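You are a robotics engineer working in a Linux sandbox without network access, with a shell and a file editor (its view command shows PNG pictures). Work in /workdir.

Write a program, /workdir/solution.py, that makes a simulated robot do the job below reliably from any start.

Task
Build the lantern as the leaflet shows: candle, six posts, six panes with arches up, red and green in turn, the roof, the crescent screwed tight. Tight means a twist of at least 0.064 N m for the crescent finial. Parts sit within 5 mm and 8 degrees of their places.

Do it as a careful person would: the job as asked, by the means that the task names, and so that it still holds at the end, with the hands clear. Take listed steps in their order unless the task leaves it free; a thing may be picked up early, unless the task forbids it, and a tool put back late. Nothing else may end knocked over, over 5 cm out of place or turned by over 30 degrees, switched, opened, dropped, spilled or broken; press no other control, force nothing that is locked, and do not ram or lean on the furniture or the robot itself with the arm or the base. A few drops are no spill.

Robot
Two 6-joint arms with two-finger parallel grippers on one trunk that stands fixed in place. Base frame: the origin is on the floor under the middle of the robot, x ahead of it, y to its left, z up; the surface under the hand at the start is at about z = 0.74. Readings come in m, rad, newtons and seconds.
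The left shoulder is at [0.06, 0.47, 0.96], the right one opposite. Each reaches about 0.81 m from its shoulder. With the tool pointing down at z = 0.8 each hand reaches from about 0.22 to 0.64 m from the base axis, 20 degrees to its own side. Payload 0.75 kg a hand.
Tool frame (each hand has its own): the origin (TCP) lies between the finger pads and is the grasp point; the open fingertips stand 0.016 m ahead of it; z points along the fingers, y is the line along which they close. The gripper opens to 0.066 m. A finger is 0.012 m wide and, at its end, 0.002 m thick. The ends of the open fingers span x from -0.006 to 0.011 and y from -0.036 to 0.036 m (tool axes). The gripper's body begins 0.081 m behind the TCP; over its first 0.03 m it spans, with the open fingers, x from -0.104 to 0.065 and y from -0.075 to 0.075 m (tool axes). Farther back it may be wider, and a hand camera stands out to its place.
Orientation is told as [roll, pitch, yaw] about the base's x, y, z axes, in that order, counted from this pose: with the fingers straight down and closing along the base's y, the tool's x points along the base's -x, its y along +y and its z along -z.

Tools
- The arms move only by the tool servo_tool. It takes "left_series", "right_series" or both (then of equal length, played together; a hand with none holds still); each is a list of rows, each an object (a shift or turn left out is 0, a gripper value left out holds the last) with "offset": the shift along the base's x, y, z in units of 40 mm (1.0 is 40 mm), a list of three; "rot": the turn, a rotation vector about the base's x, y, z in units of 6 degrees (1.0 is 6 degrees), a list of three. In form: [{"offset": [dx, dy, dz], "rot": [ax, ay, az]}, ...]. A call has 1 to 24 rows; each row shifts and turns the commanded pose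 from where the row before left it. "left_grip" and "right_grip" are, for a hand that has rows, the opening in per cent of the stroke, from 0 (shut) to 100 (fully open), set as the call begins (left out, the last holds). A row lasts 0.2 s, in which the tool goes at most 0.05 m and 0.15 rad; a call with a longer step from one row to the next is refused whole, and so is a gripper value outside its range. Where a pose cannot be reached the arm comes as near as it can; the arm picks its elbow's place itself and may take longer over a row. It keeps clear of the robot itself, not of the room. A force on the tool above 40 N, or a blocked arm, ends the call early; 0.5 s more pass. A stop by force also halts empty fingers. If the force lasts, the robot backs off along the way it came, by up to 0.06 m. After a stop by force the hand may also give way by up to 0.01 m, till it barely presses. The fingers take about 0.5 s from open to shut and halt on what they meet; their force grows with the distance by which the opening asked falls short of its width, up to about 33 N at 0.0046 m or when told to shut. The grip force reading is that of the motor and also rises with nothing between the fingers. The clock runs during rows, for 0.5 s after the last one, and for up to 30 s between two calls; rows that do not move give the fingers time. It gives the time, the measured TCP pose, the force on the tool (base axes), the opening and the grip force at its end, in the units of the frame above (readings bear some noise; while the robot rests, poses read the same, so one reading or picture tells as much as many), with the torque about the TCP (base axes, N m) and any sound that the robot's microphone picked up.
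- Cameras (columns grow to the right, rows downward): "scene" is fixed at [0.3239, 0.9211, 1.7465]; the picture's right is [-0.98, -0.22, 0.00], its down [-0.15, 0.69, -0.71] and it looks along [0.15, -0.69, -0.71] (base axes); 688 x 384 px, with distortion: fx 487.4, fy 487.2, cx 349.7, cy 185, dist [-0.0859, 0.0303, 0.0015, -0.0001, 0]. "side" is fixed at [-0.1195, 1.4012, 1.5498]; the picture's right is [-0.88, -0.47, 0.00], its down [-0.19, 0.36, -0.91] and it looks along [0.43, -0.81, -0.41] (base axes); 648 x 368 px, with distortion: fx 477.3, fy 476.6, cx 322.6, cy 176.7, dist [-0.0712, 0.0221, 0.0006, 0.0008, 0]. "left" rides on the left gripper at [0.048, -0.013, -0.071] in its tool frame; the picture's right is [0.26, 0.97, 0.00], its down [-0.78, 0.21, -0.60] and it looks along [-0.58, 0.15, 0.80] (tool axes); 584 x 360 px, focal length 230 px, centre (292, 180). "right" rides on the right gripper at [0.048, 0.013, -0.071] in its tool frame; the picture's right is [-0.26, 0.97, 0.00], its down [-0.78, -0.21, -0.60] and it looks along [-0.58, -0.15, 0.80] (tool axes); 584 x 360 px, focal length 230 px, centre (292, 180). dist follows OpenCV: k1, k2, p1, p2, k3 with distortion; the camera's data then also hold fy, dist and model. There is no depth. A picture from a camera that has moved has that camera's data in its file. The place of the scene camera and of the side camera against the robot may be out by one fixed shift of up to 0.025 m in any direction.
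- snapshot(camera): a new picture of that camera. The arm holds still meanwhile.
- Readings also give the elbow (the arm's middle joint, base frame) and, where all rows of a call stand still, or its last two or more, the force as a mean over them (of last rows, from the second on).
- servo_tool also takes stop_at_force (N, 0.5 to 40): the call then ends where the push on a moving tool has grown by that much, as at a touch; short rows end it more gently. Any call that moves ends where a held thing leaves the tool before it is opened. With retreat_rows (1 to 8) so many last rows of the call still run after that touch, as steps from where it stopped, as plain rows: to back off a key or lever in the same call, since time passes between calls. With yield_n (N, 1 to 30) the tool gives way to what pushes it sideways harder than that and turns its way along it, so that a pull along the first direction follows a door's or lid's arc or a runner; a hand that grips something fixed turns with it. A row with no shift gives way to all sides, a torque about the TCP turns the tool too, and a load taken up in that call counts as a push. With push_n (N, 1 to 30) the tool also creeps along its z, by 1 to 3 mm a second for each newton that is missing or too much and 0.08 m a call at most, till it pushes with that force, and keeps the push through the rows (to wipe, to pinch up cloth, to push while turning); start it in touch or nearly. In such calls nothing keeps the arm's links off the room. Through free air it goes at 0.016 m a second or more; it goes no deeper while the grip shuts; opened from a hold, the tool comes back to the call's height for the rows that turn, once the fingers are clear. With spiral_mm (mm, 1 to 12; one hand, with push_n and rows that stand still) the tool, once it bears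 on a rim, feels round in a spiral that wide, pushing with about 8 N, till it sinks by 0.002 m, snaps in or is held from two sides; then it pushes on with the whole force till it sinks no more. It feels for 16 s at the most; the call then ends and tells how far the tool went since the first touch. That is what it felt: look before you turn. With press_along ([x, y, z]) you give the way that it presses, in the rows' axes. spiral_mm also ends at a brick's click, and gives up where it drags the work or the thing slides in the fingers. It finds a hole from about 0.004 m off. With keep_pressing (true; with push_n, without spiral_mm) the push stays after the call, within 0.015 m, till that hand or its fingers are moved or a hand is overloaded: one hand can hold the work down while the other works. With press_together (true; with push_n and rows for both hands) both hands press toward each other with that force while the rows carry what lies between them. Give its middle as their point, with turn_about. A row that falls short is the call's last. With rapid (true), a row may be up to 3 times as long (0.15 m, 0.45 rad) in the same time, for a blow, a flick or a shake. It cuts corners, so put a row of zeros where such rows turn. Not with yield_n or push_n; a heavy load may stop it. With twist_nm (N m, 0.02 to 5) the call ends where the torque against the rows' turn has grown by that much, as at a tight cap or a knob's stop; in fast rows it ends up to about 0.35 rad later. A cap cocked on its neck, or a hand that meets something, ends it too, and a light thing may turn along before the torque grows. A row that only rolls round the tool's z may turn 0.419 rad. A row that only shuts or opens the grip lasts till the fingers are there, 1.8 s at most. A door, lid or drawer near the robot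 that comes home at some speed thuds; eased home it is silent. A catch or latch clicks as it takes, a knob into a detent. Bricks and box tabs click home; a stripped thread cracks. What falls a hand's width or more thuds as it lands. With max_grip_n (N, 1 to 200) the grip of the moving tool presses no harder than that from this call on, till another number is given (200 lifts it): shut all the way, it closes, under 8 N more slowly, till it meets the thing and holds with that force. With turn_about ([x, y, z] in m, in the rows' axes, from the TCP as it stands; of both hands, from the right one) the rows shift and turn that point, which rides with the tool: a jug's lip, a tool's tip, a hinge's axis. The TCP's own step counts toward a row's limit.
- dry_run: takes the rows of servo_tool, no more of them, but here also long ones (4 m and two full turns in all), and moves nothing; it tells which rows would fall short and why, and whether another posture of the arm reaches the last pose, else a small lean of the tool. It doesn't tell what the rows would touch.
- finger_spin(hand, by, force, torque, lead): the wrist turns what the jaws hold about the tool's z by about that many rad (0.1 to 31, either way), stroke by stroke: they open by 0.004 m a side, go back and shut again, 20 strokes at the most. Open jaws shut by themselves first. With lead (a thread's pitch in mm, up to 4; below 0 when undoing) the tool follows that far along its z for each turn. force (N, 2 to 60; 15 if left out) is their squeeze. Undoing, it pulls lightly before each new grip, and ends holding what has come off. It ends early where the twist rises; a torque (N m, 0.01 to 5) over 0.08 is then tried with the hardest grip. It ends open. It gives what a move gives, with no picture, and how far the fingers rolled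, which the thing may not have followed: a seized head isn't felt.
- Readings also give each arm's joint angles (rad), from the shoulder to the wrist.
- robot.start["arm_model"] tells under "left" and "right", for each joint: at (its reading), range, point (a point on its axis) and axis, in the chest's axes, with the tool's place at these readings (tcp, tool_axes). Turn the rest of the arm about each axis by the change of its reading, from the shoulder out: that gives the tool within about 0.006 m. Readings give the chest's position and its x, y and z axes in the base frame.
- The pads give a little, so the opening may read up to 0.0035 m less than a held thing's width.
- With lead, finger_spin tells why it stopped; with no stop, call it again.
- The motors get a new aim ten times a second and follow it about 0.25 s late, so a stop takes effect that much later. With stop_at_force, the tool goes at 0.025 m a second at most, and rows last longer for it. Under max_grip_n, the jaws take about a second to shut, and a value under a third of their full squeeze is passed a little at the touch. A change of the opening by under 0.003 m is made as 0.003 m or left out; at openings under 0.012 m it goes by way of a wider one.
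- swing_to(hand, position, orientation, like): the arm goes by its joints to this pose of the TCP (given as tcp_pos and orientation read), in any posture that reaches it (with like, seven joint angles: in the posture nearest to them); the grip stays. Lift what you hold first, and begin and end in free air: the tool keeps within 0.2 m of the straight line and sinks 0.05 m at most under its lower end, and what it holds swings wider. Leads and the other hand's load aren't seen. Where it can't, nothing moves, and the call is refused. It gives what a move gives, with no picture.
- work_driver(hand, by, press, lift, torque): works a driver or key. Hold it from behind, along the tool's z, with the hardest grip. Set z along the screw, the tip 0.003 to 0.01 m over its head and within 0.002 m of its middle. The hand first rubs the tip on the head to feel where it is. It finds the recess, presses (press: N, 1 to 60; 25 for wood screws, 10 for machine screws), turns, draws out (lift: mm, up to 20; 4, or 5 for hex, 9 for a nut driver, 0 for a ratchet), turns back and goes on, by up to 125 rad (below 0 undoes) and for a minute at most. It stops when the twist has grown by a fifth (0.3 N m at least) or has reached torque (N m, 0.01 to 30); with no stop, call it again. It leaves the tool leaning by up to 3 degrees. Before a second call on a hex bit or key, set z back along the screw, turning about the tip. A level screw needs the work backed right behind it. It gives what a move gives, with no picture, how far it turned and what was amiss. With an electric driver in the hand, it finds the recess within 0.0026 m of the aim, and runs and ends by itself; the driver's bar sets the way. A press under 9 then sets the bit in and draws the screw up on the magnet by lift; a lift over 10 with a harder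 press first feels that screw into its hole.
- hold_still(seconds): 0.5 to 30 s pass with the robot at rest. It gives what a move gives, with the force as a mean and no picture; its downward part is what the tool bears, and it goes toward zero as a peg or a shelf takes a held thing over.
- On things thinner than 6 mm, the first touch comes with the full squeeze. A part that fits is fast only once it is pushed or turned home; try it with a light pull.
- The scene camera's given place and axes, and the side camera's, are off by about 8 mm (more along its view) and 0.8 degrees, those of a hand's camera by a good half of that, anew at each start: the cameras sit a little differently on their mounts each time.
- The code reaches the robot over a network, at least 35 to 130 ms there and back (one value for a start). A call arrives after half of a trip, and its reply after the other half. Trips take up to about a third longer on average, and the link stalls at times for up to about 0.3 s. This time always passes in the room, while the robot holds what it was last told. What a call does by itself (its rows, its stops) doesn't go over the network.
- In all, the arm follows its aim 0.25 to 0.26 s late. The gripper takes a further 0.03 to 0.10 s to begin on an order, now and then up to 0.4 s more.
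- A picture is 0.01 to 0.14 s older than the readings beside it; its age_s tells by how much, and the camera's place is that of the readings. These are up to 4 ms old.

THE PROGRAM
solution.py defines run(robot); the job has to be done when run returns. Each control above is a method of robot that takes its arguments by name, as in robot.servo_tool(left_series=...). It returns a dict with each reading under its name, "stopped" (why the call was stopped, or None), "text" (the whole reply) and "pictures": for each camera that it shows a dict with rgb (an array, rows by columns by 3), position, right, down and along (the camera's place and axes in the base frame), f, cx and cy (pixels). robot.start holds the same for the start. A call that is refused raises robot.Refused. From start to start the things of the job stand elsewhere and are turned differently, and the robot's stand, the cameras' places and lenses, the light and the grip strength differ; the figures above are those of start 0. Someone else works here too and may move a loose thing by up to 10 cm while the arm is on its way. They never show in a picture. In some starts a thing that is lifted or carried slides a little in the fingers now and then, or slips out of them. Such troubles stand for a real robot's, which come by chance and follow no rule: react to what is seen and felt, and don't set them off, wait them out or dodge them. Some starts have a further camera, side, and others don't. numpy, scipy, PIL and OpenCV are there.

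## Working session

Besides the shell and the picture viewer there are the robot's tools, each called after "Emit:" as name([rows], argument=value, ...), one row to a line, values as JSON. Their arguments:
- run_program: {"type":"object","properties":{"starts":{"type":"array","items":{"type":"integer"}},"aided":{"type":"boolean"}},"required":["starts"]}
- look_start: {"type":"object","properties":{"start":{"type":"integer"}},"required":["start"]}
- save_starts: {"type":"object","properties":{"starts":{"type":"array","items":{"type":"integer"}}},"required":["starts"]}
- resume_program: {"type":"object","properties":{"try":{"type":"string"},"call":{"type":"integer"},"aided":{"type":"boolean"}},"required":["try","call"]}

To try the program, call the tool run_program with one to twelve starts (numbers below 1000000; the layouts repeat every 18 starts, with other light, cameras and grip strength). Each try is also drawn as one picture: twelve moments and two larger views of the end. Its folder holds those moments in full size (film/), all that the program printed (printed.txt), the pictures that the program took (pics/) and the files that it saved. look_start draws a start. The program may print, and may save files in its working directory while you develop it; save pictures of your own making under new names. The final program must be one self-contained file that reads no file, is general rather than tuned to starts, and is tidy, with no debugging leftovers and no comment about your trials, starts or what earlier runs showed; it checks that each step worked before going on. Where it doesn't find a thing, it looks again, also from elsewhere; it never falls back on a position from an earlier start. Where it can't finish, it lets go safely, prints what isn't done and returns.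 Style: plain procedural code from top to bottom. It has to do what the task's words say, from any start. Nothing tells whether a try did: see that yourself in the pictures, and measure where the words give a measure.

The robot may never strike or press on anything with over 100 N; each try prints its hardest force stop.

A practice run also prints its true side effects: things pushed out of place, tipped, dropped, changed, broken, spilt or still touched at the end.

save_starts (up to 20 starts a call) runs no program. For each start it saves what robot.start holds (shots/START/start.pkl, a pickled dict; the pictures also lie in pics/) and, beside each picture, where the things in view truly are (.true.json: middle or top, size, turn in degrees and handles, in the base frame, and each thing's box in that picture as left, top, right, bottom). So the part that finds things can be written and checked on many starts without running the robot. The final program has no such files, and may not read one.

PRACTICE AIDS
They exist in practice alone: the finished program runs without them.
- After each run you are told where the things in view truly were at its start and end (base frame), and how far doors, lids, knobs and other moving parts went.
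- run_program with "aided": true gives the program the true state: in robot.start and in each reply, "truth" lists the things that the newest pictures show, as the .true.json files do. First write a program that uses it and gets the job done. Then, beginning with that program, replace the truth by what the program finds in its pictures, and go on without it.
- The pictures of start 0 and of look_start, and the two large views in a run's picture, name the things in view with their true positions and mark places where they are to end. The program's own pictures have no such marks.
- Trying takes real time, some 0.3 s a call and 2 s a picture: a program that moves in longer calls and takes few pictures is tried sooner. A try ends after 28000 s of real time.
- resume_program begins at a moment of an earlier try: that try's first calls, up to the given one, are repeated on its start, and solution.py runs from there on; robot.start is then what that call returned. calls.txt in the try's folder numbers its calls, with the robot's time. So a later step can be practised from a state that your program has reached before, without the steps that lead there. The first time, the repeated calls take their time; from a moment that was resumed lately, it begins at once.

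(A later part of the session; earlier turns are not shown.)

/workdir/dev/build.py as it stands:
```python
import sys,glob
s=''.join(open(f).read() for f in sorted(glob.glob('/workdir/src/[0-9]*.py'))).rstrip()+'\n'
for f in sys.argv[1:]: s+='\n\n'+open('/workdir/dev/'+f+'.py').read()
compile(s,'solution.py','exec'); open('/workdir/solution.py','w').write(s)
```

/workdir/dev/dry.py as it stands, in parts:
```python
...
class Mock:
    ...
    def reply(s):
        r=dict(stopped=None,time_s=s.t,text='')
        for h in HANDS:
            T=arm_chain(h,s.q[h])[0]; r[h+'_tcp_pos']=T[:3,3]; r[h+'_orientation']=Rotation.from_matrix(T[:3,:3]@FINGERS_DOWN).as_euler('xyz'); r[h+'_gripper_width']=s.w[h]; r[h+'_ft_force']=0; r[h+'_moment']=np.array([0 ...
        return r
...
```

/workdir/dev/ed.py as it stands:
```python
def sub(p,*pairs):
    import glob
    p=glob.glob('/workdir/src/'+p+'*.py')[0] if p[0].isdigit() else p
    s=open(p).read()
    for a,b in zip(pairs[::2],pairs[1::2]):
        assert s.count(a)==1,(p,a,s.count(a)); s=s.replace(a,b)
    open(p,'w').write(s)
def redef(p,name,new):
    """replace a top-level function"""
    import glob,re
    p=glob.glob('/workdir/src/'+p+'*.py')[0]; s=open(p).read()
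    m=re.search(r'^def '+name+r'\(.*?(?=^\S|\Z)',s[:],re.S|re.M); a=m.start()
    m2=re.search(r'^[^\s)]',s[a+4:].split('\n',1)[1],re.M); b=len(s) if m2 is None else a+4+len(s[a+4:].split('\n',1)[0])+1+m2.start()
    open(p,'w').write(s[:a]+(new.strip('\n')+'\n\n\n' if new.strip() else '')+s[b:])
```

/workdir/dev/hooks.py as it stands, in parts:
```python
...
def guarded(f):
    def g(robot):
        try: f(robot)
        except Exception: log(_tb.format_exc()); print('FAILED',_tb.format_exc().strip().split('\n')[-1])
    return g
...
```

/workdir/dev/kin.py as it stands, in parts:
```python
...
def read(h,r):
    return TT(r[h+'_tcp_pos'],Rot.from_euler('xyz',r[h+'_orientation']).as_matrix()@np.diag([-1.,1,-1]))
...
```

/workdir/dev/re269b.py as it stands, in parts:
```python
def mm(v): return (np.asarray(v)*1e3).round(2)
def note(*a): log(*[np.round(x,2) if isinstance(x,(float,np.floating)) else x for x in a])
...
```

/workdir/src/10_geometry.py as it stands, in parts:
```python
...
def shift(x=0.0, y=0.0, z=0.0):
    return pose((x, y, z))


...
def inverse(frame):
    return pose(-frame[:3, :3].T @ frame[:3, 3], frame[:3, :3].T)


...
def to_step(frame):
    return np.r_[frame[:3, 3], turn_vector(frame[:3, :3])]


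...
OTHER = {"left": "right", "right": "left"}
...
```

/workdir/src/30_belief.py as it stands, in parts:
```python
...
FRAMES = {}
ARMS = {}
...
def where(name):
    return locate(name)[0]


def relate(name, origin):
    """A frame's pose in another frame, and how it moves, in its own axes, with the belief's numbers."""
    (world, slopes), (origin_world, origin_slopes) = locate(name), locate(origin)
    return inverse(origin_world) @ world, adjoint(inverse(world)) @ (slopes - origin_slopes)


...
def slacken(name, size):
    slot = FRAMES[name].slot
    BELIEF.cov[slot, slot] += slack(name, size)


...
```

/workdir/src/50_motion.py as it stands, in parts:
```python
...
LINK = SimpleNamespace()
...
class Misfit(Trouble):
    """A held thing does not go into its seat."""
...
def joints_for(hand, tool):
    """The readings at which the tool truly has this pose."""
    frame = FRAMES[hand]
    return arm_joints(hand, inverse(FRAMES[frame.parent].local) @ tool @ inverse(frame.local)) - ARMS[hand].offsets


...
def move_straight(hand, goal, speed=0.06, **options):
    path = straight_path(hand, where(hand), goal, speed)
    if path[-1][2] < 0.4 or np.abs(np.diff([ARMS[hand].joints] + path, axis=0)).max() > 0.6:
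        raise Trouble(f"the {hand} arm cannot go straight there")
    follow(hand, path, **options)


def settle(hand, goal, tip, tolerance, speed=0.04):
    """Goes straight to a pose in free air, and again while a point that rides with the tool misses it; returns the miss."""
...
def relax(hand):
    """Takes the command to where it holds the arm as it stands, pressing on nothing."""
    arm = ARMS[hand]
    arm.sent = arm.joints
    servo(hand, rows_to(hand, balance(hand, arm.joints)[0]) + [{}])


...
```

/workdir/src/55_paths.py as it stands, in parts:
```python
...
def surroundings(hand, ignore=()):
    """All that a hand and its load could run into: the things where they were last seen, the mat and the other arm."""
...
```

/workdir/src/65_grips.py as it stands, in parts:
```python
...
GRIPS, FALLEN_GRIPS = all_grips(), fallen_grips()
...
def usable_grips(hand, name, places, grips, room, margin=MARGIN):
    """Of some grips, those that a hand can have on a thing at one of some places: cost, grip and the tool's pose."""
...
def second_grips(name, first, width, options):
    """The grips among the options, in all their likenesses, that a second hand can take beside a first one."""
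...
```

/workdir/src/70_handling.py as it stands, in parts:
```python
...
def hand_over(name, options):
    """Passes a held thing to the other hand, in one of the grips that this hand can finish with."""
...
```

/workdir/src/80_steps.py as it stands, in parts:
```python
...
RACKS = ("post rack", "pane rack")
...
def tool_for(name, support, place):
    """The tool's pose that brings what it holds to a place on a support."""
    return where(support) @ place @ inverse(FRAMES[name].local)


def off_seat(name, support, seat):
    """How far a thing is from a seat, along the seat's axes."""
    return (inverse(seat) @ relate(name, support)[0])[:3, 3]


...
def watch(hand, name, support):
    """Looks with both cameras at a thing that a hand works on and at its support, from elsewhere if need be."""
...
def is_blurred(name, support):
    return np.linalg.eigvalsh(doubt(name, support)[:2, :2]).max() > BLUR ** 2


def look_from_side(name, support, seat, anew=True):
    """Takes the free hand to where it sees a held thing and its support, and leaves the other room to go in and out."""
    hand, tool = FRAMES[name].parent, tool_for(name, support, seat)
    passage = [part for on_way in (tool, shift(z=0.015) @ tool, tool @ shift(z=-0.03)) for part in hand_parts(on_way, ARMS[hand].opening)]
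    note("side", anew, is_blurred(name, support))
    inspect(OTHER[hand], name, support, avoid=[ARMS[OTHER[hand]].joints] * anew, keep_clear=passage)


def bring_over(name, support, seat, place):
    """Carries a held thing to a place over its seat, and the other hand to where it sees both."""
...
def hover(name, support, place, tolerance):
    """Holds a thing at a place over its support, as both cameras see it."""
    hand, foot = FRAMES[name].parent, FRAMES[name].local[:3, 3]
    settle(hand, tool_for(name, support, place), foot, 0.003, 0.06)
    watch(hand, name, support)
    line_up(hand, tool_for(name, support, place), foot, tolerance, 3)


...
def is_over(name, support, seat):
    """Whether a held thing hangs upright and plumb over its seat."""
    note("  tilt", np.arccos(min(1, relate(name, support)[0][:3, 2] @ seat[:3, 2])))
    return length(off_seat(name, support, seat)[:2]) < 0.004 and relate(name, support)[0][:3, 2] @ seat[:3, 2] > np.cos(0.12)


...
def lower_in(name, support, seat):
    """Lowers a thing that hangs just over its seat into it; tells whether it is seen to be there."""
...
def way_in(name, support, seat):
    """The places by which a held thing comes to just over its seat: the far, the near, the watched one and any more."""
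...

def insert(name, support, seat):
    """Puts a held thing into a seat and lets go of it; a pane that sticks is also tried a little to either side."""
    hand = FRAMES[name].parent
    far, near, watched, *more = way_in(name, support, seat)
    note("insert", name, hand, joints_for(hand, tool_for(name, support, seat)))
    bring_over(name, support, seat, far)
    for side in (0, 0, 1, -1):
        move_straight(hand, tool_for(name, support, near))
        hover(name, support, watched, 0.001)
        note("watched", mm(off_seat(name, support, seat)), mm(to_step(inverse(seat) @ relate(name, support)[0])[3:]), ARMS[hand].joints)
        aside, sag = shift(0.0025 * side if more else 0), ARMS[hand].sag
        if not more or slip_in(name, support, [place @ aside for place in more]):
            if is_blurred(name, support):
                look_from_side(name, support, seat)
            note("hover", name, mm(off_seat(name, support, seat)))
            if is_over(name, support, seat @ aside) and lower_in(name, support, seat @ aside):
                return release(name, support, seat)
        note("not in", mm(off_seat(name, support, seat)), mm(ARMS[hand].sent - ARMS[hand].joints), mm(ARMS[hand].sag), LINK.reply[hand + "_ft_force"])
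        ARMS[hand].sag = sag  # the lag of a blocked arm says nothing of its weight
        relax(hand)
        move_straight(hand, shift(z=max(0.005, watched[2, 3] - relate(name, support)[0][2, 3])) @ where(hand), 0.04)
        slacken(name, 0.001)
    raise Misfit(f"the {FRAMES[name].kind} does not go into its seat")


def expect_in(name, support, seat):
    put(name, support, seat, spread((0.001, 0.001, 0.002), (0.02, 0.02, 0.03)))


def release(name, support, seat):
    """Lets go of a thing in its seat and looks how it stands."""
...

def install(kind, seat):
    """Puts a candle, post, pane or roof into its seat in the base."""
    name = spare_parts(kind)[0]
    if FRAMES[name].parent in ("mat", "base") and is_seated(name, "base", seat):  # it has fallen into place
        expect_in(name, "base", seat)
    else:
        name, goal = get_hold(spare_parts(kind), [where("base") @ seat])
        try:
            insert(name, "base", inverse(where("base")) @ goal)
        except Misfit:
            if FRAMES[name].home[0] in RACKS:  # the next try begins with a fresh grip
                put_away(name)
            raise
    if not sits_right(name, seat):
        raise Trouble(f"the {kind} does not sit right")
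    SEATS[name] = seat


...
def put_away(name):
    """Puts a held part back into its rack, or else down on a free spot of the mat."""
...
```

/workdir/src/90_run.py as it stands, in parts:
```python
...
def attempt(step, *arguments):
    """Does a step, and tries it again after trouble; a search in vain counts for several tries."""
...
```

Emit:
resume_program(try="050_start269", call=737, aided=true)

```text
start 269: the program ran to its end; ended at 1197 s after 168 calls; force stops 0; side effects: lantern pane2 is still touched; picture: runs/055_start269/film.png
truly, at the start (base frame, m): lantern base middle [0.589, 0.039, 0.768], turned -93.0 degrees; battery candle middle [0.365, 0.075, 0.785], turned -57.0 degrees; brass post middle [0.407, 0.321, 0.817], turned -92.0 degrees; red pane middle [0.424, -0.167, 0.816], turned -92.0 degrees; brass post middle [0.405, 0.261, 0.817], turned -92.0 degrees; green pane middle [0.499, -0.169, 0.816], turned -92.0 degrees; brass post middle [0.403, 0.201, 0.817], turned -92.0 degrees; red pane middle [0.574, -0.172, 0.816], turned -92.0 degrees; brass post middle [0.467, 0.319, 0.817], turned -92.0 degrees; green pane middle [0.421, -0.252, 0.816], turned -92.0 degrees; brass post middle [0.465, 0.259, 0.817], turned -92.0 degrees; red pane middle [0.496, -0.254, 0.816], turned -92.0 degrees; brass post middle [0.463, 0.199, 0.817], turned -92.0 degrees; green pane middle [0.571, -0.257, 0.816], turned -92.0 degrees; lantern roof middle [0.629, 0.341, 0.796], turned 2.0 degrees; crescent finial middle [0.479, -0.098, 0.761], turned 153.0 degrees
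truly, at the end (base frame, m): lantern base middle [0.418, 0.077, 0.768], turned -67.0 degrees; battery candle middle [0.417, 0.077, 0.798], turned -136.0 degrees; brass post middle [0.35, 0.084, 0.821], turned -122.0 degrees; red pane middle [0.371, 0.112, 0.82], turned 53.0 degrees; brass post middle [0.377, 0.02, 0.822], turned -133.0 degrees; green pane middle [0.465, 0.042, 0.82], turned -127.0 degrees; brass post middle [0.486, 0.069, 0.821], turned -127.0 degrees; red pane middle [0.402, 0.023, 0.849], turned 172.0 degrees; brass post middle [0.391, 0.139, 0.821], turned -96.0 degrees; green pane middle [0.426, 0.135, 0.82], turned -6.0 degrees; brass post middle [0.458, 0.131, 0.821], turned -96.0 degrees; red pane middle [0.472, 0.1, 0.82], turned -67.0 degrees; brass post middle [0.445, 0.014, 0.821], turned -67.0 degrees; green pane middle [0.572, -0.257, 0.816], turned -92.0 degrees; lantern roof middle [0.629, 0.341, 0.796], turned 2.0 degrees; crescent finial middle [0.479, -0.098, 0.761], turned 153.0 degrees
FAILED <run_path>.Misfit: the red pane does not go into its seat
```

```bash
cd /workdir && cp tmp/solution_050.py solution.py; d=$(ls -d runs/055*); echo $d; grep -v "shot\|settle" $d/log.txt | uniq -f3 | sed "s/('lantern b', //" | cut -c1-150 | head -80; python3 dev/strip.py; diff tmp/solution_050.py solution.py; cp solution.py tmp/solution_056.py
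```

```text
runs/055_start269
[1046.7 c740]    TRUTH [[0.418, 0.077, 0.768], -66.0, 0), ('red pane', [0.408, 0.006, 0.85], 173.0, 1)]
[1046.7 c741] held [  8.86  -0.93  -0.52  -8.25 -83.87  -4.86] [  4.5    0.06 101.08] [ 0.49 -0.   -0.87]
[1046.7 c741] seat at [0.42 0.02 0.77] [0.41 0.01 0.79]
[1046.7 c741] endings pane 5 {'left': [0.14, 0.25, 0.32], 'right': [1.46, 1.55, 2.33]}
[1046.7 c741] insert pane 5 right [ 1.11  0.93  0.84 -0.59  1.28 -1.8 ]
[1048.5 c743]    TRUTH [[0.418, 0.077, 0.768], -66.0, 0), ('red pane', [0.403, -0.01, 0.866], 172.0, 1)]
[1048.5 c743] side False True
[1048.5 c744]    TRUTH [[0.418, 0.077, 0.768], -66.0, 0), ('red pane', [0.403, -0.011, 0.866], 172.0, 1)]
[1051.6 c747]    TRUTH [[0.418, 0.077, 0.768], -66.0, 0), ('red pane', [0.406, 0.007, 0.848], 172.0, 1)]
[1052.9 c749] watched [ -0.18 -11.43  27.66] [-1.64  1.45  0.81] [ 1.1   0.85  0.89 -0.58  1.29 -1.82]
[1062.5 c760]    TRUTH [[0.419, 0.077, 0.768], -66.0, 0), ('red pane', [0.409, 0.019, 0.839], 172.0, 2)]
[1062.5 c761]    TRUTH [[0.418, 0.077, 0.768], -66.0, 0), ('red pane', [0.409, 0.019, 0.839], 172.0, 2)]
[1062.5 c761] hover pane 5 [-1.44  0.41 18.76]
[1062.5 c761]   tilt 0.03
[1065.7 c764]   feel 1 [-1.63  0.61 18.7 ] [-0.78  3.66 19.1 ]
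[1068.6 c767]   feel 2 [-2.39  1.86 20.32] [-1.53  4.24 19.89]
[1071.8 c770]   feel 3 [-2.99  2.05 21.21] [-0.03  4.65 19.08]
[1074.8 c773]   feel 3 [-2.29  4.28 20.08] [ 2.89  4.36 18.03]
[1077.7 c776]   feel 4 [ 2.89  3.46 17.7 ] [ 2.95  2.94 17.78]
[1080.6 c779]   feel 5 [ 2.37 -0.9  17.59] [ 1.61  1.67 17.69]
[1083.5 c782]   feel 5 [ 0.07  1.73 17.48] [ 4.47  5.03 16.26]
[1086.4 c785]   feel 6 [ 3.81  1.17 15.98] [ 3.43  4.32 15.77]
[1089.4 c788]   feel 7 [-4.36  2.76 16.62] [-4.73  5.06 16.45]
[1089.4 c789]    TRUTH [[0.418, 0.077, 0.768], -67.0, 0), ('red pane', [0.402, 0.025, 0.839], 173.0, 5)]
[1089.4 c790]   seen [-11.41   5.13  17.79] 0.49
[1089.4 c790] side True False
[1094.3 c792]    TRUTH [[0.418, 0.077, 0.768], -67.0, 0), ('red pane', [0.402, 0.025, 0.839], 173.0, 5)]
[1094.3 c792]   seen [-11.26   5.09  18.15] 0.46
[1094.3 c792] not in [-11.26   5.09  18.15] [ -5.61   1.02  19.78  -5.15 -13.52   1.8 ] [  6.74  21.08 -17.86   7.46   7.     5.23] [4.6, 7.1, 4.2]
[1098.7 c797]    TRUTH [[0.418, 0.077, 0.768], -67.0, 0), ('red pane', [0.409, 0.007, 0.844], 172.0, 3)]
[1099.9 c799] watched [ -0.62 -11.42  23.71] [ 2.84 -3.8  -1.88] [ 1.13  0.82  0.99 -0.7   1.22 -1.71]
[1111.4 c812]    TRUTH [[0.418, 0.077, 0.768], -67.0, 0), ('red pane', [0.411, 0.018, 0.839], 171.0, 5)]
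[1111.4 c813] hover pane 5 [ 5.86  1.05 18.71]
[1111.4 c813]   tilt 0.06
[1111.4 c813] not in [ 5.86  1.05 18.71] [-1.64 -2.72 11.57  5.11 -8.28 -0.76] [ 2.93 19.11  1.87 13.3  -6.31  6.97] [-0.8, 1.7, 11.9]
[1115.7 c818]    TRUTH [[0.418, 0.077, 0.768], -67.0, 0), ('red pane', [0.406, 0.008, 0.845], 173.0, 1)]
[1115.7 c819]    TRUTH [[0.418, 0.077, 0.768], -67.0, 0), ('red pane', [0.407, 0.008, 0.845], 173.0, 1)]
[1115.7 c819] watched [ -0.62 -12.11  25.08] [-2.75 -5.09  0.19] [ 1.11  0.83  0.95 -0.63  1.25 -1.78]
[1127.7 c832]    TRUTH [[0.418, 0.077, 0.768], -67.0, 0), ('red pane', [0.411, 0.019, 0.841], 173.0, 1)]
[1127.7 c833] hover pane 5 [ 2.24 -0.16 20.41]
[1127.7 c833]   tilt 0.0
[1129.0 c834]   feel 1 [-0.26 -0.16 20.41] [-0.02 -0.02 20.08]
[1129.9 c835]   feel 2 [-0.02 -0.02 20.08] [ 0.17  0.29 20.  ]
[1132.8 c838]   feel 2 [ 0.11 -1.75 19.71] [ 3.26  0.57 18.39]
[1135.7 c841]   feel 3 [ 2.93 -1.16 18.36] [ 3.08 -0.3  18.41]
[1138.6 c844]   feel 4 [ 0.59  0.33 18.56] [ 0.95  1.22 18.21]
[1141.5 c847]   feel 5 [ 0.46 -2.74 18.24] [ 0.08 -1.03 17.75]
[1144.5 c850]   feel 6 [ 1.16  1.53 18.36] [ 1.08  2.71 17.7 ]
[1147.6 c853]   feel 7 [ 0.65  0.64 17.9 ] [ 2.33  1.22 17.37]
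[1147.6 c854]    TRUTH [[0.418, 0.077, 0.768], -67.0, 0), ('red pane', [0.409, 0.021, 0.839], 173.0, 4)]
[1147.6 c855]   seen [-3.76  1.63 18.42] 0.62
[1147.6 c855] side True True
[1151.5 c857]    TRUTH [[0.418, 0.077, 0.768], -67.0, 0), ('red pane', [0.409, 0.021, 0.839], 173.0, 4)]
[1151.5 c857]   seen [-4.06  1.41 17.87] 0.45
[1151.5 c857] not in [-1.56  1.41 17.87] [ 0.43  7.12 -2.58 15.07  2.94 -7.12] [ 6.66 -1.57  0.27 -4.47  3.36  1.1 ] [7.0, 11.3, 10.4]
[1156.0 c862]    TRUTH [[0.418, 0.077, 0.768], -67.0, 0), ('red pane', [0.409, 0.007, 0.846], 173.0, 1)]
[1156.0 c863]    TRUTH [[0.418, 0.077, 0.768], -67.0, 0), ('red pane', [0.409, 0.008, 0.846], 173.0, 2)]
[1157.2 c864] watched [  0.57 -11.68  23.9 ] [-3.14  1.35 -1.23] [ 1.13  0.82  0.99 -0.7   1.22 -1.72]
[1165.9 c874]    TRUTH [[0.418, 0.077, 0.768], -67.0, 0), ('red pane', [0.407, 0.017, 0.84], 174.0, 2)]
[1165.9 c875] side True True
[1168.8 c877]    TRUTH [[0.418, 0.077, 0.768], -67.0, 0), ('red pane', [0.407, 0.02, 0.84], 172.0, 1)]
[1168.8 c877] hover pane 5 [-2.33  0.34 19.53]
[1168.8 c877]   tilt 0.01
[1170.0 c878]   feel 1 [ 0.17  0.34 19.53] [-3.56  4.74 19.44]
[1172.8 c881]   feel 2 [-4.62  3.81 19.49] [-4.04  2.67 19.81]
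[1175.7 c884]   feel 2 [ 0.41  1.82 18.12] [ 0.41  0.52 18.35]
[1178.8 c887]   feel 3 [ 1.71  1.1  17.4 ] [ 1.93  1.12 17.73]
[1181.9 c890]   feel 4 [ 1.66  1.01 17.55] [ 1.46 -0.38 17.58]
[1185.0 c893]   feel 5 [ 0.55 -0.29 17.6 ] [ 1.21 -0.01 17.46]
[1188.1 c896]   feel 6 [ 2.01  1.67 17.04] [ 2.07  0.99 17.21]
[1191.1 c899]   feel 7 [ 0.11  0.59 16.96] [ 1.07  2.12 16.84]
[1191.1 c900]    TRUTH [[0.418, 0.077, 0.768], -67.0, 0), ('red pane', [0.403, 0.022, 0.839], 172.0, 5)]
[1191.1 c901]   seen [-7.31  2.9  17.97] 0.48
[1191.1 c901] side True False
[1194.2 c903]    TRUTH [[0.418, 0.077, 0.768], -67.0, 0), ('red pane', [0.403, 0.022, 0.839], 172.0, 6)]
[1194.2 c903]   seen [-7.01  2.84 17.94] 0.4
[1194.2 c903] not in [-9.51  2.84 17.94] [  0.07   9.24  -4.33  15.23   0.52 -27.41] [ 6.25 -2.51 12.07  2.56  5.56 15.  ] [7.9, 13.3, 12.1]
[1196.5 c905] Traceback (most recent call last):
  File "solution.py", line 2690, in g
    try: f(robot)
unused at top: set()
2583 lines; longest 147
844a845,848
> class Misfit(Trouble):
>     """A held thing does not go into its seat."""
> 
> 
1981a1986
> RACKS = ("post rack", "pane rack")
2100a2106,2114
> def slip_in(name, support, places):
>     """Takes a pane in between its posts; tells whether nothing held it back."""
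>     hand, foot = FRAMES[name].parent, FRAMES[name].local[:3, 3]
>     if any(settle(hand, tool_for(name, support, place), foot, 0.0012) > 0.004 for place in places):
>         return False
>     watch(hand, name, support)
>     return True
> 
> 
2102c2116
<     """Puts a held thing into a seat and lets go of it."""
---
>     """Puts a held thing into a seat and lets go of it; a pane that sticks is also tried a little to either side."""
2106c2120
<     for _ in range(4):
---
>     for side in (0, 0, 1, -1):
2109,2111c2123,2124
<         if all(settle(hand, tool_for(name, support, place), FRAMES[name].local[:3, 3], 0.0012) < 0.004 for place in more):
<             if more:
<                 watch(hand, name, support)
---
>         aside, sag = shift(0.0025 * side if more else 0), ARMS[hand].sag
>         if not more or slip_in(name, support, [place @ aside for place in more]):
2114c2127
<             if is_over(name, support, seat) and lower_in(name, support, seat):
---
>             if is_over(name, support, seat @ aside) and lower_in(name, support, seat @ aside):
2115a2129
>         ARMS[hand].sag = sag  # the lag of a blocked arm says nothing of its weight
2119c2133
<     raise Trouble(f"the {FRAMES[name].kind} does not go into its seat")
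---
>     raise Misfit(f"the {FRAMES[name].kind} does not go into its seat")
2158c2172,2177
<         insert(name, "base", inverse(where("base")) @ goal)
---
>         try:
>             insert(name, "base", inverse(where("base")) @ goal)
>         except Misfit:
>             if FRAMES[name].home[0] in RACKS:  # the next try begins with a fresh grip
>                 put_away(name)
>             raise
2237a2257,2266
> def put_away(name):
>     """Puts a held part back into its rack, or else down on a free spot of the mat."""
>     support, seat = FRAMES[name].home
>     if support in RACKS:
>         find(support)
>         insert(name, support, inverse(where(support)) @ get_hold([name], [where(support) @ seat])[1])
>     else:
>         set_down(name, free_places(name, "left") + free_places(name, "right"))
> 
> 
2535,2544d2563
< 
< 
< def put_away(name):
<     """Puts a held part back into its rack, or else down on a free spot of the mat."""
<     support, seat = FRAMES[name].home
<     if support in ("post rack", "pane rack"):
<         find(support)
<         insert(name, support, inverse(where(support)) @ get_hold([name], [where(support) @ seat])[1])
<     else:
<         set_down(name, free_places(name, "left") + free_places(name, "right"))
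```

```bash
cd /workdir && python3 - <<'E'
exec(open('dev/ed.py').read())
redef('80','slip_in','')
redef('80','insert','''
def insert(name, support, seat):
    """Puts a held thing into a seat and lets go of it."""
    hand = FRAMES[name].parent
    far, near, watched, *more = way_in(name, support, seat)
    note("insert", name, hand, joints_for(hand, tool_for(name, support, seat)))
    bring_over(name, support, seat, far)
    for _ in range(3):
        move_straight(hand, tool_for(name, support, near))
        hover(name, support, watched, 0.001)
        note("watched", mm(off_seat(name, support, seat)), mm(to_step(inverse(seat) @ relate(name, support)[0])[3:]), ARMS[hand].joints)
        sag = ARMS[hand].sag
        if all(settle(hand, tool_for(name, support, place), FRAMES[name].local[:3, 3], 0.0012) < 0.004 for place in more):
            if more:
                watch(hand, name, support)
            if is_blurred(name, support):
                look_from_side(name, support, seat)
            note("hover", name, mm(off_seat(name, support, seat)))
            if is_over(name, support, seat) and lower_in(name, support, seat):
                return release(name, support, seat)
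        note("not in", mm(off_seat(name, support, seat)), mm(ARMS[hand].sent - ARMS[hand].joints), mm(ARMS[hand].sag), LINK.reply[hand + "_ft_force"])
        ARMS[hand].sag = sag  # the lag of a blocked arm says nothing of its weight
        relax(hand)
        move_straight(hand, shift(z=max(0.005, watched[2, 3] - relate(name, support)[0][2, 3])) @ where(hand), 0.04)
        slacken(name, 0.001)
    move_straight(hand, tool_for(name, support, near))
    raise Misfit(f"the {FRAMES[name].kind} does not go into its seat")
''')
sub('80','''def install(kind, seat):''','''def change_grip(name, place):
    """Passes a post or pane to the other hand or, if that cannot bring it to its place, puts it back to be gripped afresh."""
    giver = FRAMES[name].parent
    endings = usable_grips(OTHER[giver], name, [place], GRIPS[FRAMES[name].kind], surroundings(OTHER[giver], [name, giver]))
    if any(second_grips(name, inverse(FRAMES[name].local), ARMS[giver].opening + 0.0013, endings)):
        hand_over(name, endings)
    else:
        put_away(name)


def install(kind, seat):''',
'''            if FRAMES[name].home[0] in RACKS:  # the next try begins with a fresh grip
                put_away(name)
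''','''            if FRAMES[name].home[0] in RACKS:
                change_grip(name, where("base") @ seat)
''')
s=open('dev/re269.py').read()
a=s.index("    n=[0]"); 
s=s[:a]+'''    real=is_over
    globals()['is_over']=lambda name,support,seat: FRAMES[name].parent=='left' and real(name,support,seat)
    attempt(install,'red pane',seat); note('DONE')
run=guarded(run)
'''
open('dev/re269b.py','w').write(s)
E
python3 dev/build.py hooks re269b
```

```text
(no output)
```

Emit:
resume_program(try="050_start269", call=737, aided=true)

```text
start 269: the program ran to its end; ended at 1817 s after 697 calls; force stops 0; side effects: lantern pane2 is still touched; picture: runs/056_start269/film.png
truly, at the start (base frame, m): lantern base middle [0.589, 0.039, 0.768], turned -93.0 degrees; battery candle middle [0.365, 0.075, 0.785], turned -57.0 degrees; brass post middle [0.407, 0.321, 0.817], turned -92.0 degrees; red pane middle [0.424, -0.167, 0.816], turned -92.0 degrees; brass post middle [0.405, 0.261, 0.817], turned -92.0 degrees; green pane middle [0.499, -0.169, 0.816], turned -92.0 degrees; brass post middle [0.403, 0.201, 0.817], turned -92.0 degrees; red pane middle [0.574, -0.172, 0.816], turned -92.0 degrees; brass post middle [0.467, 0.319, 0.817], turned -92.0 degrees; green pane middle [0.421, -0.252, 0.816], turned -92.0 degrees; brass post middle [0.465, 0.259, 0.817], turned -92.0 degrees; red pane middle [0.496, -0.254, 0.816], turned -92.0 degrees; brass post middle [0.463, 0.199, 0.817], turned -92.0 degrees; green pane middle [0.571, -0.257, 0.816], turned -92.0 degrees; lantern roof middle [0.629, 0.341, 0.796], turned 2.0 degrees; crescent finial middle [0.479, -0.098, 0.761], turned 153.0 degrees
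truly, at the end (base frame, m): lantern base middle [0.418, 0.077, 0.768], turned -66.0 degrees; battery candle middle [0.417, 0.077, 0.798], turned -136.0 degrees; brass post middle [0.351, 0.084, 0.821], turned -122.0 degrees; red pane middle [0.371, 0.112, 0.82], turned 53.0 degrees; brass post middle [0.378, 0.022, 0.821], turned -144.0 degrees; green pane middle [0.466, 0.042, 0.82], turned -126.0 degrees; brass post middle [0.486, 0.069, 0.821], turned -127.0 degrees; red pane middle [0.576, -0.171, 0.842], turned -92.0 degrees; brass post middle [0.391, 0.139, 0.821], turned -96.0 degrees; green pane middle [0.426, 0.135, 0.82], turned -6.0 degrees; brass post middle [0.459, 0.131, 0.821], turned -95.0 degrees; red pane middle [0.472, 0.101, 0.82], turned -66.0 degrees; brass post middle [0.445, 0.014, 0.821], turned -67.0 degrees; green pane middle [0.573, -0.257, 0.816], turned -92.0 degrees; lantern roof middle [0.629, 0.341, 0.796], turned 2.0 degrees; crescent finial middle [0.479, -0.098, 0.761], turned 153.0 degrees
FAILED <run_path>.Misfit: the red pane does not go into its seat
```

```bash
cd /workdir && cp tmp/solution_050.py solution.py; d=$(ls -d runs/056*); echo $d; grep -v "shot\|settle\|TRUTH \[" $d/log.txt | cut -c1-170 | head -60
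```

```text
runs/056_start269
[1046.7 c741] held [  8.78  -0.89  -0.65  -7.86 -84.21  -4.58] [  4.63   0.06 101.2 ] [ 0.49 -0.   -0.87]
[1046.7 c741] seat at [0.42 0.02 0.77] [0.41 0.01 0.79]
[1046.7 c741] endings pane 5 {'left': [0.14, 0.22, 0.26], 'right': [1.55, 1.65, 2.3]}
[1046.7 c741] insert pane 5 right [ 1.1   0.94  0.82 -0.59  1.29 -1.81]
[1048.6 c743] side False True
[1053.1 c749] watched [ -0.13 -12.53  27.72] [-5.42  1.77  1.4 ] [ 1.09  0.85  0.88 -0.58  1.3  -1.83]
[1062.7 c761] hover pane 5 [-0.32 -0.8  16.42]
[1062.7 c761] not in [-0.32 -0.8  16.42] [ 0.66 -2.14  2.84 -2.54 -2.18  3.96] [  2.54   7.2  -21.12  -4.86   5.31  -1.92] [-1.2, -3.0, -5.4]
[1070.2 c770] watched [  0.39 -12.48  25.26] [0.05 1.59 0.34] [ 1.09  0.84  0.91 -0.58  1.27 -1.83]
[1075.0 c775] not in [ 1.99 -8.33 21.04] [ 0.42  6.87 -2.09  4.91  5.22  1.75] [ -0.98   8.18 -22.41  -1.2    7.21  -4.95] [5.9, 11.3, -2.2]
[1081.3 c783] watched [  0.15 -11.36  27.18] [ 1.3   5.06 -3.39] [ 1.09  0.84  0.9  -0.57  1.28 -1.83]
[1090.0 c794] hover pane 5 [-0.5   1.11 16.9 ]
[1090.0 c794] not in [-0.5   1.11 16.9 ] [-0.47  0.01 -0.32  0.78  3.82 -2.3 ] [ -1.4   11.71 -28.79   0.99   8.96  -6.97] [-10.2, -20.9, -1.0]
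[1093.7 c798] endings pane 5 {'left': [], 'right': [0.64, 0.72, 0.76]}
[1093.7 c798] insert pane 5 right [0.4  0.9  0.89 0.43 1.24 1.83]
[1105.3 c801] side False True
[1115.2 c809] watched [-0.44 -0.45 15.39] [-0.54  3.86 -2.67] [0.4  0.88 0.87 0.43 1.27 1.85]
[1115.2 c809] hover pane 5 [-0.44 -0.45 15.39]
[1115.2 c809] not in [-0.44 -0.45 15.39] [ 0.64  1.36 -3.53  1.37  4.41 -1.69] [-0.99 -1.89  5.04  4.49 -4.54 -1.39] [5.1, 2.1, 3.2]
[1120.2 c816] watched [ 0.37 -0.25 18.53] [-2.67  2.48  1.85] [0.4  0.88 0.86 0.42 1.28 1.84]
[1120.2 c816] hover pane 5 [ 0.37 -0.25 18.53]
[1120.2 c816] not in [ 0.37 -0.25 18.53] [-0.51 -1.18 -0.45 -0.08  1.99 -0.45] [ 0.54  1.94 -2.35  3.65 -0.65  0.8 ] [-10.6, -5.0, 0.8]
[1124.0 c822] watched [ 0.27 -0.41 18.26] [-1.7  -3.02 -4.58] [0.4  0.88 0.88 0.43 1.27 1.84]
[1124.0 c822] hover pane 5 [ 0.27 -0.41 18.26]
[1124.0 c822] not in [ 0.27 -0.41 18.26] [ 0.86  3.37 -8.62 -4.18  9.33  1.49] [ 0.85  1.14 -7.74 -0.84  3.17  0.61] [5.3, 2.3, 3.5]
[1127.1 c825] TROUBLE install the red pane does not go into its seat
[1134.6 c832] endings pane 5 {'left': [0.14, 0.22, 0.26], 'right': [1.48, 1.64, 2.21]}
[1134.6 c832] insert pane 5 right [ 1.1   0.92  0.85 -0.59  1.26 -1.81]
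[1150.1 c836] side False True
[1157.1 c842] watched [ -0.07 -11.85  26.25] [-4.7   3.39 -3.83] [ 1.09  0.85  0.89 -0.58  1.29 -1.83]
[1164.2 c851] side True True
[1167.1 c853] hover pane 5 [-0.13  0.18 16.57]
[1167.1 c853] not in [-0.13  0.18 16.57] [-0.11 -0.69  0.35  1.37  1.12 -2.28] [-0.43 -3.02 -2.72 -2.44 -3.2   3.42] [-8.3, -16.4, -0.8]
[1174.7 c862] watched [ -1.34 -12.19  25.19] [ -3.13   2.09 -12.42] [ 1.1   0.85  0.9  -0.58  1.29 -1.82]
[1182.3 c872] hover pane 5 [-0.65 -1.01 16.88]
[1182.3 c872] not in [-0.65 -1.01 16.88] [ 0.43  2.85 -6.61  1.72  3.18  1.91] [  0.24   3.58 -15.59   0.12   1.89   0.56] [-9.9, -20.5, -1.4]
[1189.0 c880] watched [ -0.16 -12.04  25.85] [-5.29 -0.21 -5.37] [ 1.1   0.85  0.89 -0.58  1.29 -1.83]
[1194.9 c888] hover pane 5 [ 0.3   0.56 17.12]
[1194.9 c888] not in [ 0.3   0.56 17.12] [ 0.11 -1.02  1.85  0.95  0.66  2.11] [-0.66 -1.05 -5.03 -1.11 -2.88  0.48] [-9.8, -21.6, -0.9]
[1210.1 c897] detect pane rack 0.65
[1210.1 c898] endings pane 5 {'left': [], 'right': [0.63, 0.68, 0.71]}
[1210.1 c898] insert pane 5 right [0.41 0.89 0.91 0.43 1.22 1.81]
[1222.5 c901] side False True
[1233.2 c909] watched [ 0.05  0.12 17.18] [-2.45 -2.11  1.92] [0.41 0.88 0.85 0.39 1.29 1.87]
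[1233.2 c909] hover pane 5 [ 0.05  0.12 17.18]
[1233.2 c909] not in [ 0.05  0.12 17.18] [ 2.11 -4.53  1.75 -5.32 -1.36  6.79] [ -1.05   3.31 -10.23   7.23   5.17  -4.34] [0.0, 0.0, 2.3]
[1237.0 c915] watched [ 0.4  -0.53 19.32] [-0.9   0.83 -1.16] [0.41 0.88 0.84 0.38 1.3  1.88]
[1237.0 c915] hover pane 5 [ 0.4  -0.53 19.32]
[1237.0 c915] not in [ 0.4  -0.53 19.32] [-0.44 -0.22  3.87  1.74 -1.66 -3.65] [ -1.4    5.99 -10.34   6.09   1.35  -4.08] [4.3, 1.4, 4.6]
[1243.4 c923] watched [-0.74 -0.15 13.05] [4.08 3.6  5.14] [0.41 0.9  0.84 0.38 1.3  1.87]
[1243.4 c923] hover pane 5 [-0.74 -0.15 13.05]
[1243.4 c923] not in [-0.74 -0.15 13.05] [ 1.17 -7.86  3.95  0.23 -0.46  1.16] [  2.16   6.3  -11.12   5.61  -3.     2.68] [-2.0, -2.1, 2.2]
[1246.3 c926] TROUBLE install the red pane does not go into its seat
[1254.3 c933] endings pane 5 {'left': [0.14, 0.22, 0.26], 'right': [1.51, 1.66, 2.27]}
[1254.3 c933] insert pane 5 right [ 1.09  0.93  0.81 -0.55  1.29 -1.85]
[1267.9 c937] side False True
[1280.1 c946] watched [ -0.91 -11.9   26.05] [-2.99  1.17 -5.42] [ 1.09  0.86  0.86 -0.55  1.32 -1.86]
[1289.8 c958] hover pane 5 [-0.67  2.67 17.52]
[1289.8 c958] not in [-0.67  2.67 17.52] [ 0.37  0.72  1.   -6.99  7.63  3.99] [ 2.63 -1.36 -2.34 -4.83  1.74  2.74] [8.9, 18.3, -2.0]
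[1295.7 c965] watched [  0.08 -11.91  25.25] [ 0.57 -2.51 -0.95] [ 1.09  0.86  0.87 -0.55  1.31 -1.86]
```

```bash
cd /workdir && python3 - <<'E'
exec(open('dev/ed.py').read())
redef('80','change_grip','')
sub('80','''            if FRAMES[name].home[0] in RACKS:
                change_grip(name, where("base") @ seat)
''','''            if FRAMES[name].home[0] in RACKS:  # the next try begins with a fresh grip
                put_away(name)
''','''    for _ in range(3):
        move_straight(hand, tool_for(name, support, near))
''','''    for _ in range(4):
        move_straight(hand, tool_for(name, support, near))
''')
E
python3 dev/strip.py; diff tmp/solution_050.py solution.py; cp solution.py tmp/solution_057.py; cp -r src tmp/src_057; timeout 170 python3 dev/dry.py 5 | tail -n 2
```

```text
unused at top: set()
2577 lines; longest 147
844a845,848
> class Misfit(Trouble):
>     """A held thing does not go into its seat."""
> 
> 
1981a1986
> RACKS = ("post rack", "pane rack")
2108a2114
>         sag = ARMS[hand].sag
2115a2122
>         ARMS[hand].sag = sag  # the lag of a blocked arm says nothing of its weight
2119c2126,2127
<     raise Trouble(f"the {FRAMES[name].kind} does not go into its seat")
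---
>     move_straight(hand, tool_for(name, support, near))
>     raise Misfit(f"the {FRAMES[name].kind} does not go into its seat")
2158c2166,2171
<         insert(name, "base", inverse(where("base")) @ goal)
---
>         try:
>             insert(name, "base", inverse(where("base")) @ goal)
>         except Misfit:
>             if FRAMES[name].home[0] in RACKS:  # the next try begins with a fresh grip
>                 put_away(name)
>             raise
2237a2251,2260
> def put_away(name):
>     """Puts a held part back into its rack, or else down on a free spot of the mat."""
>     support, seat = FRAMES[name].home
>     if support in RACKS:
>         find(support)
>         insert(name, support, inverse(where(support)) @ get_hold([name], [where(support) @ seat])[1])
>     else:
>         set_down(name, free_places(name, "left") + free_places(name, "right"))
> 
> 
2535,2544d2557
< 
< 
< def put_away(name):
<     """Puts a held part back into its rack, or else down on a free spot of the mat."""
<     support, seat = FRAMES[name].home
<     if support in ("post rack", "pane rack"):
<         find(support)
<         insert(name, support, inverse(where(support)) @ get_hold([name], [where(support) @ seat])[1])
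<     else:
<         set_down(name, free_places(name, "left") + free_places(name, "right"))
5 cpu 76 sim 748 shots 222 | caL0.6 e1.1 | [0.503, 0.65, 0.13] | poL0.2 e1.1 poL0.2 e1.3 poL0.2 e1.4 poL0.0 e1.4 poL0.0 e1.5 poL0.0 e1.7 | paR1.0 > e1.7 paR1.0 > e1.2 paR0.6 e1.0 paR0.6 e1.0 paR0.6 e1.1 paR0.6 e1.0 | roL0.2 e1.4 | crR0.6 > thread | |
```

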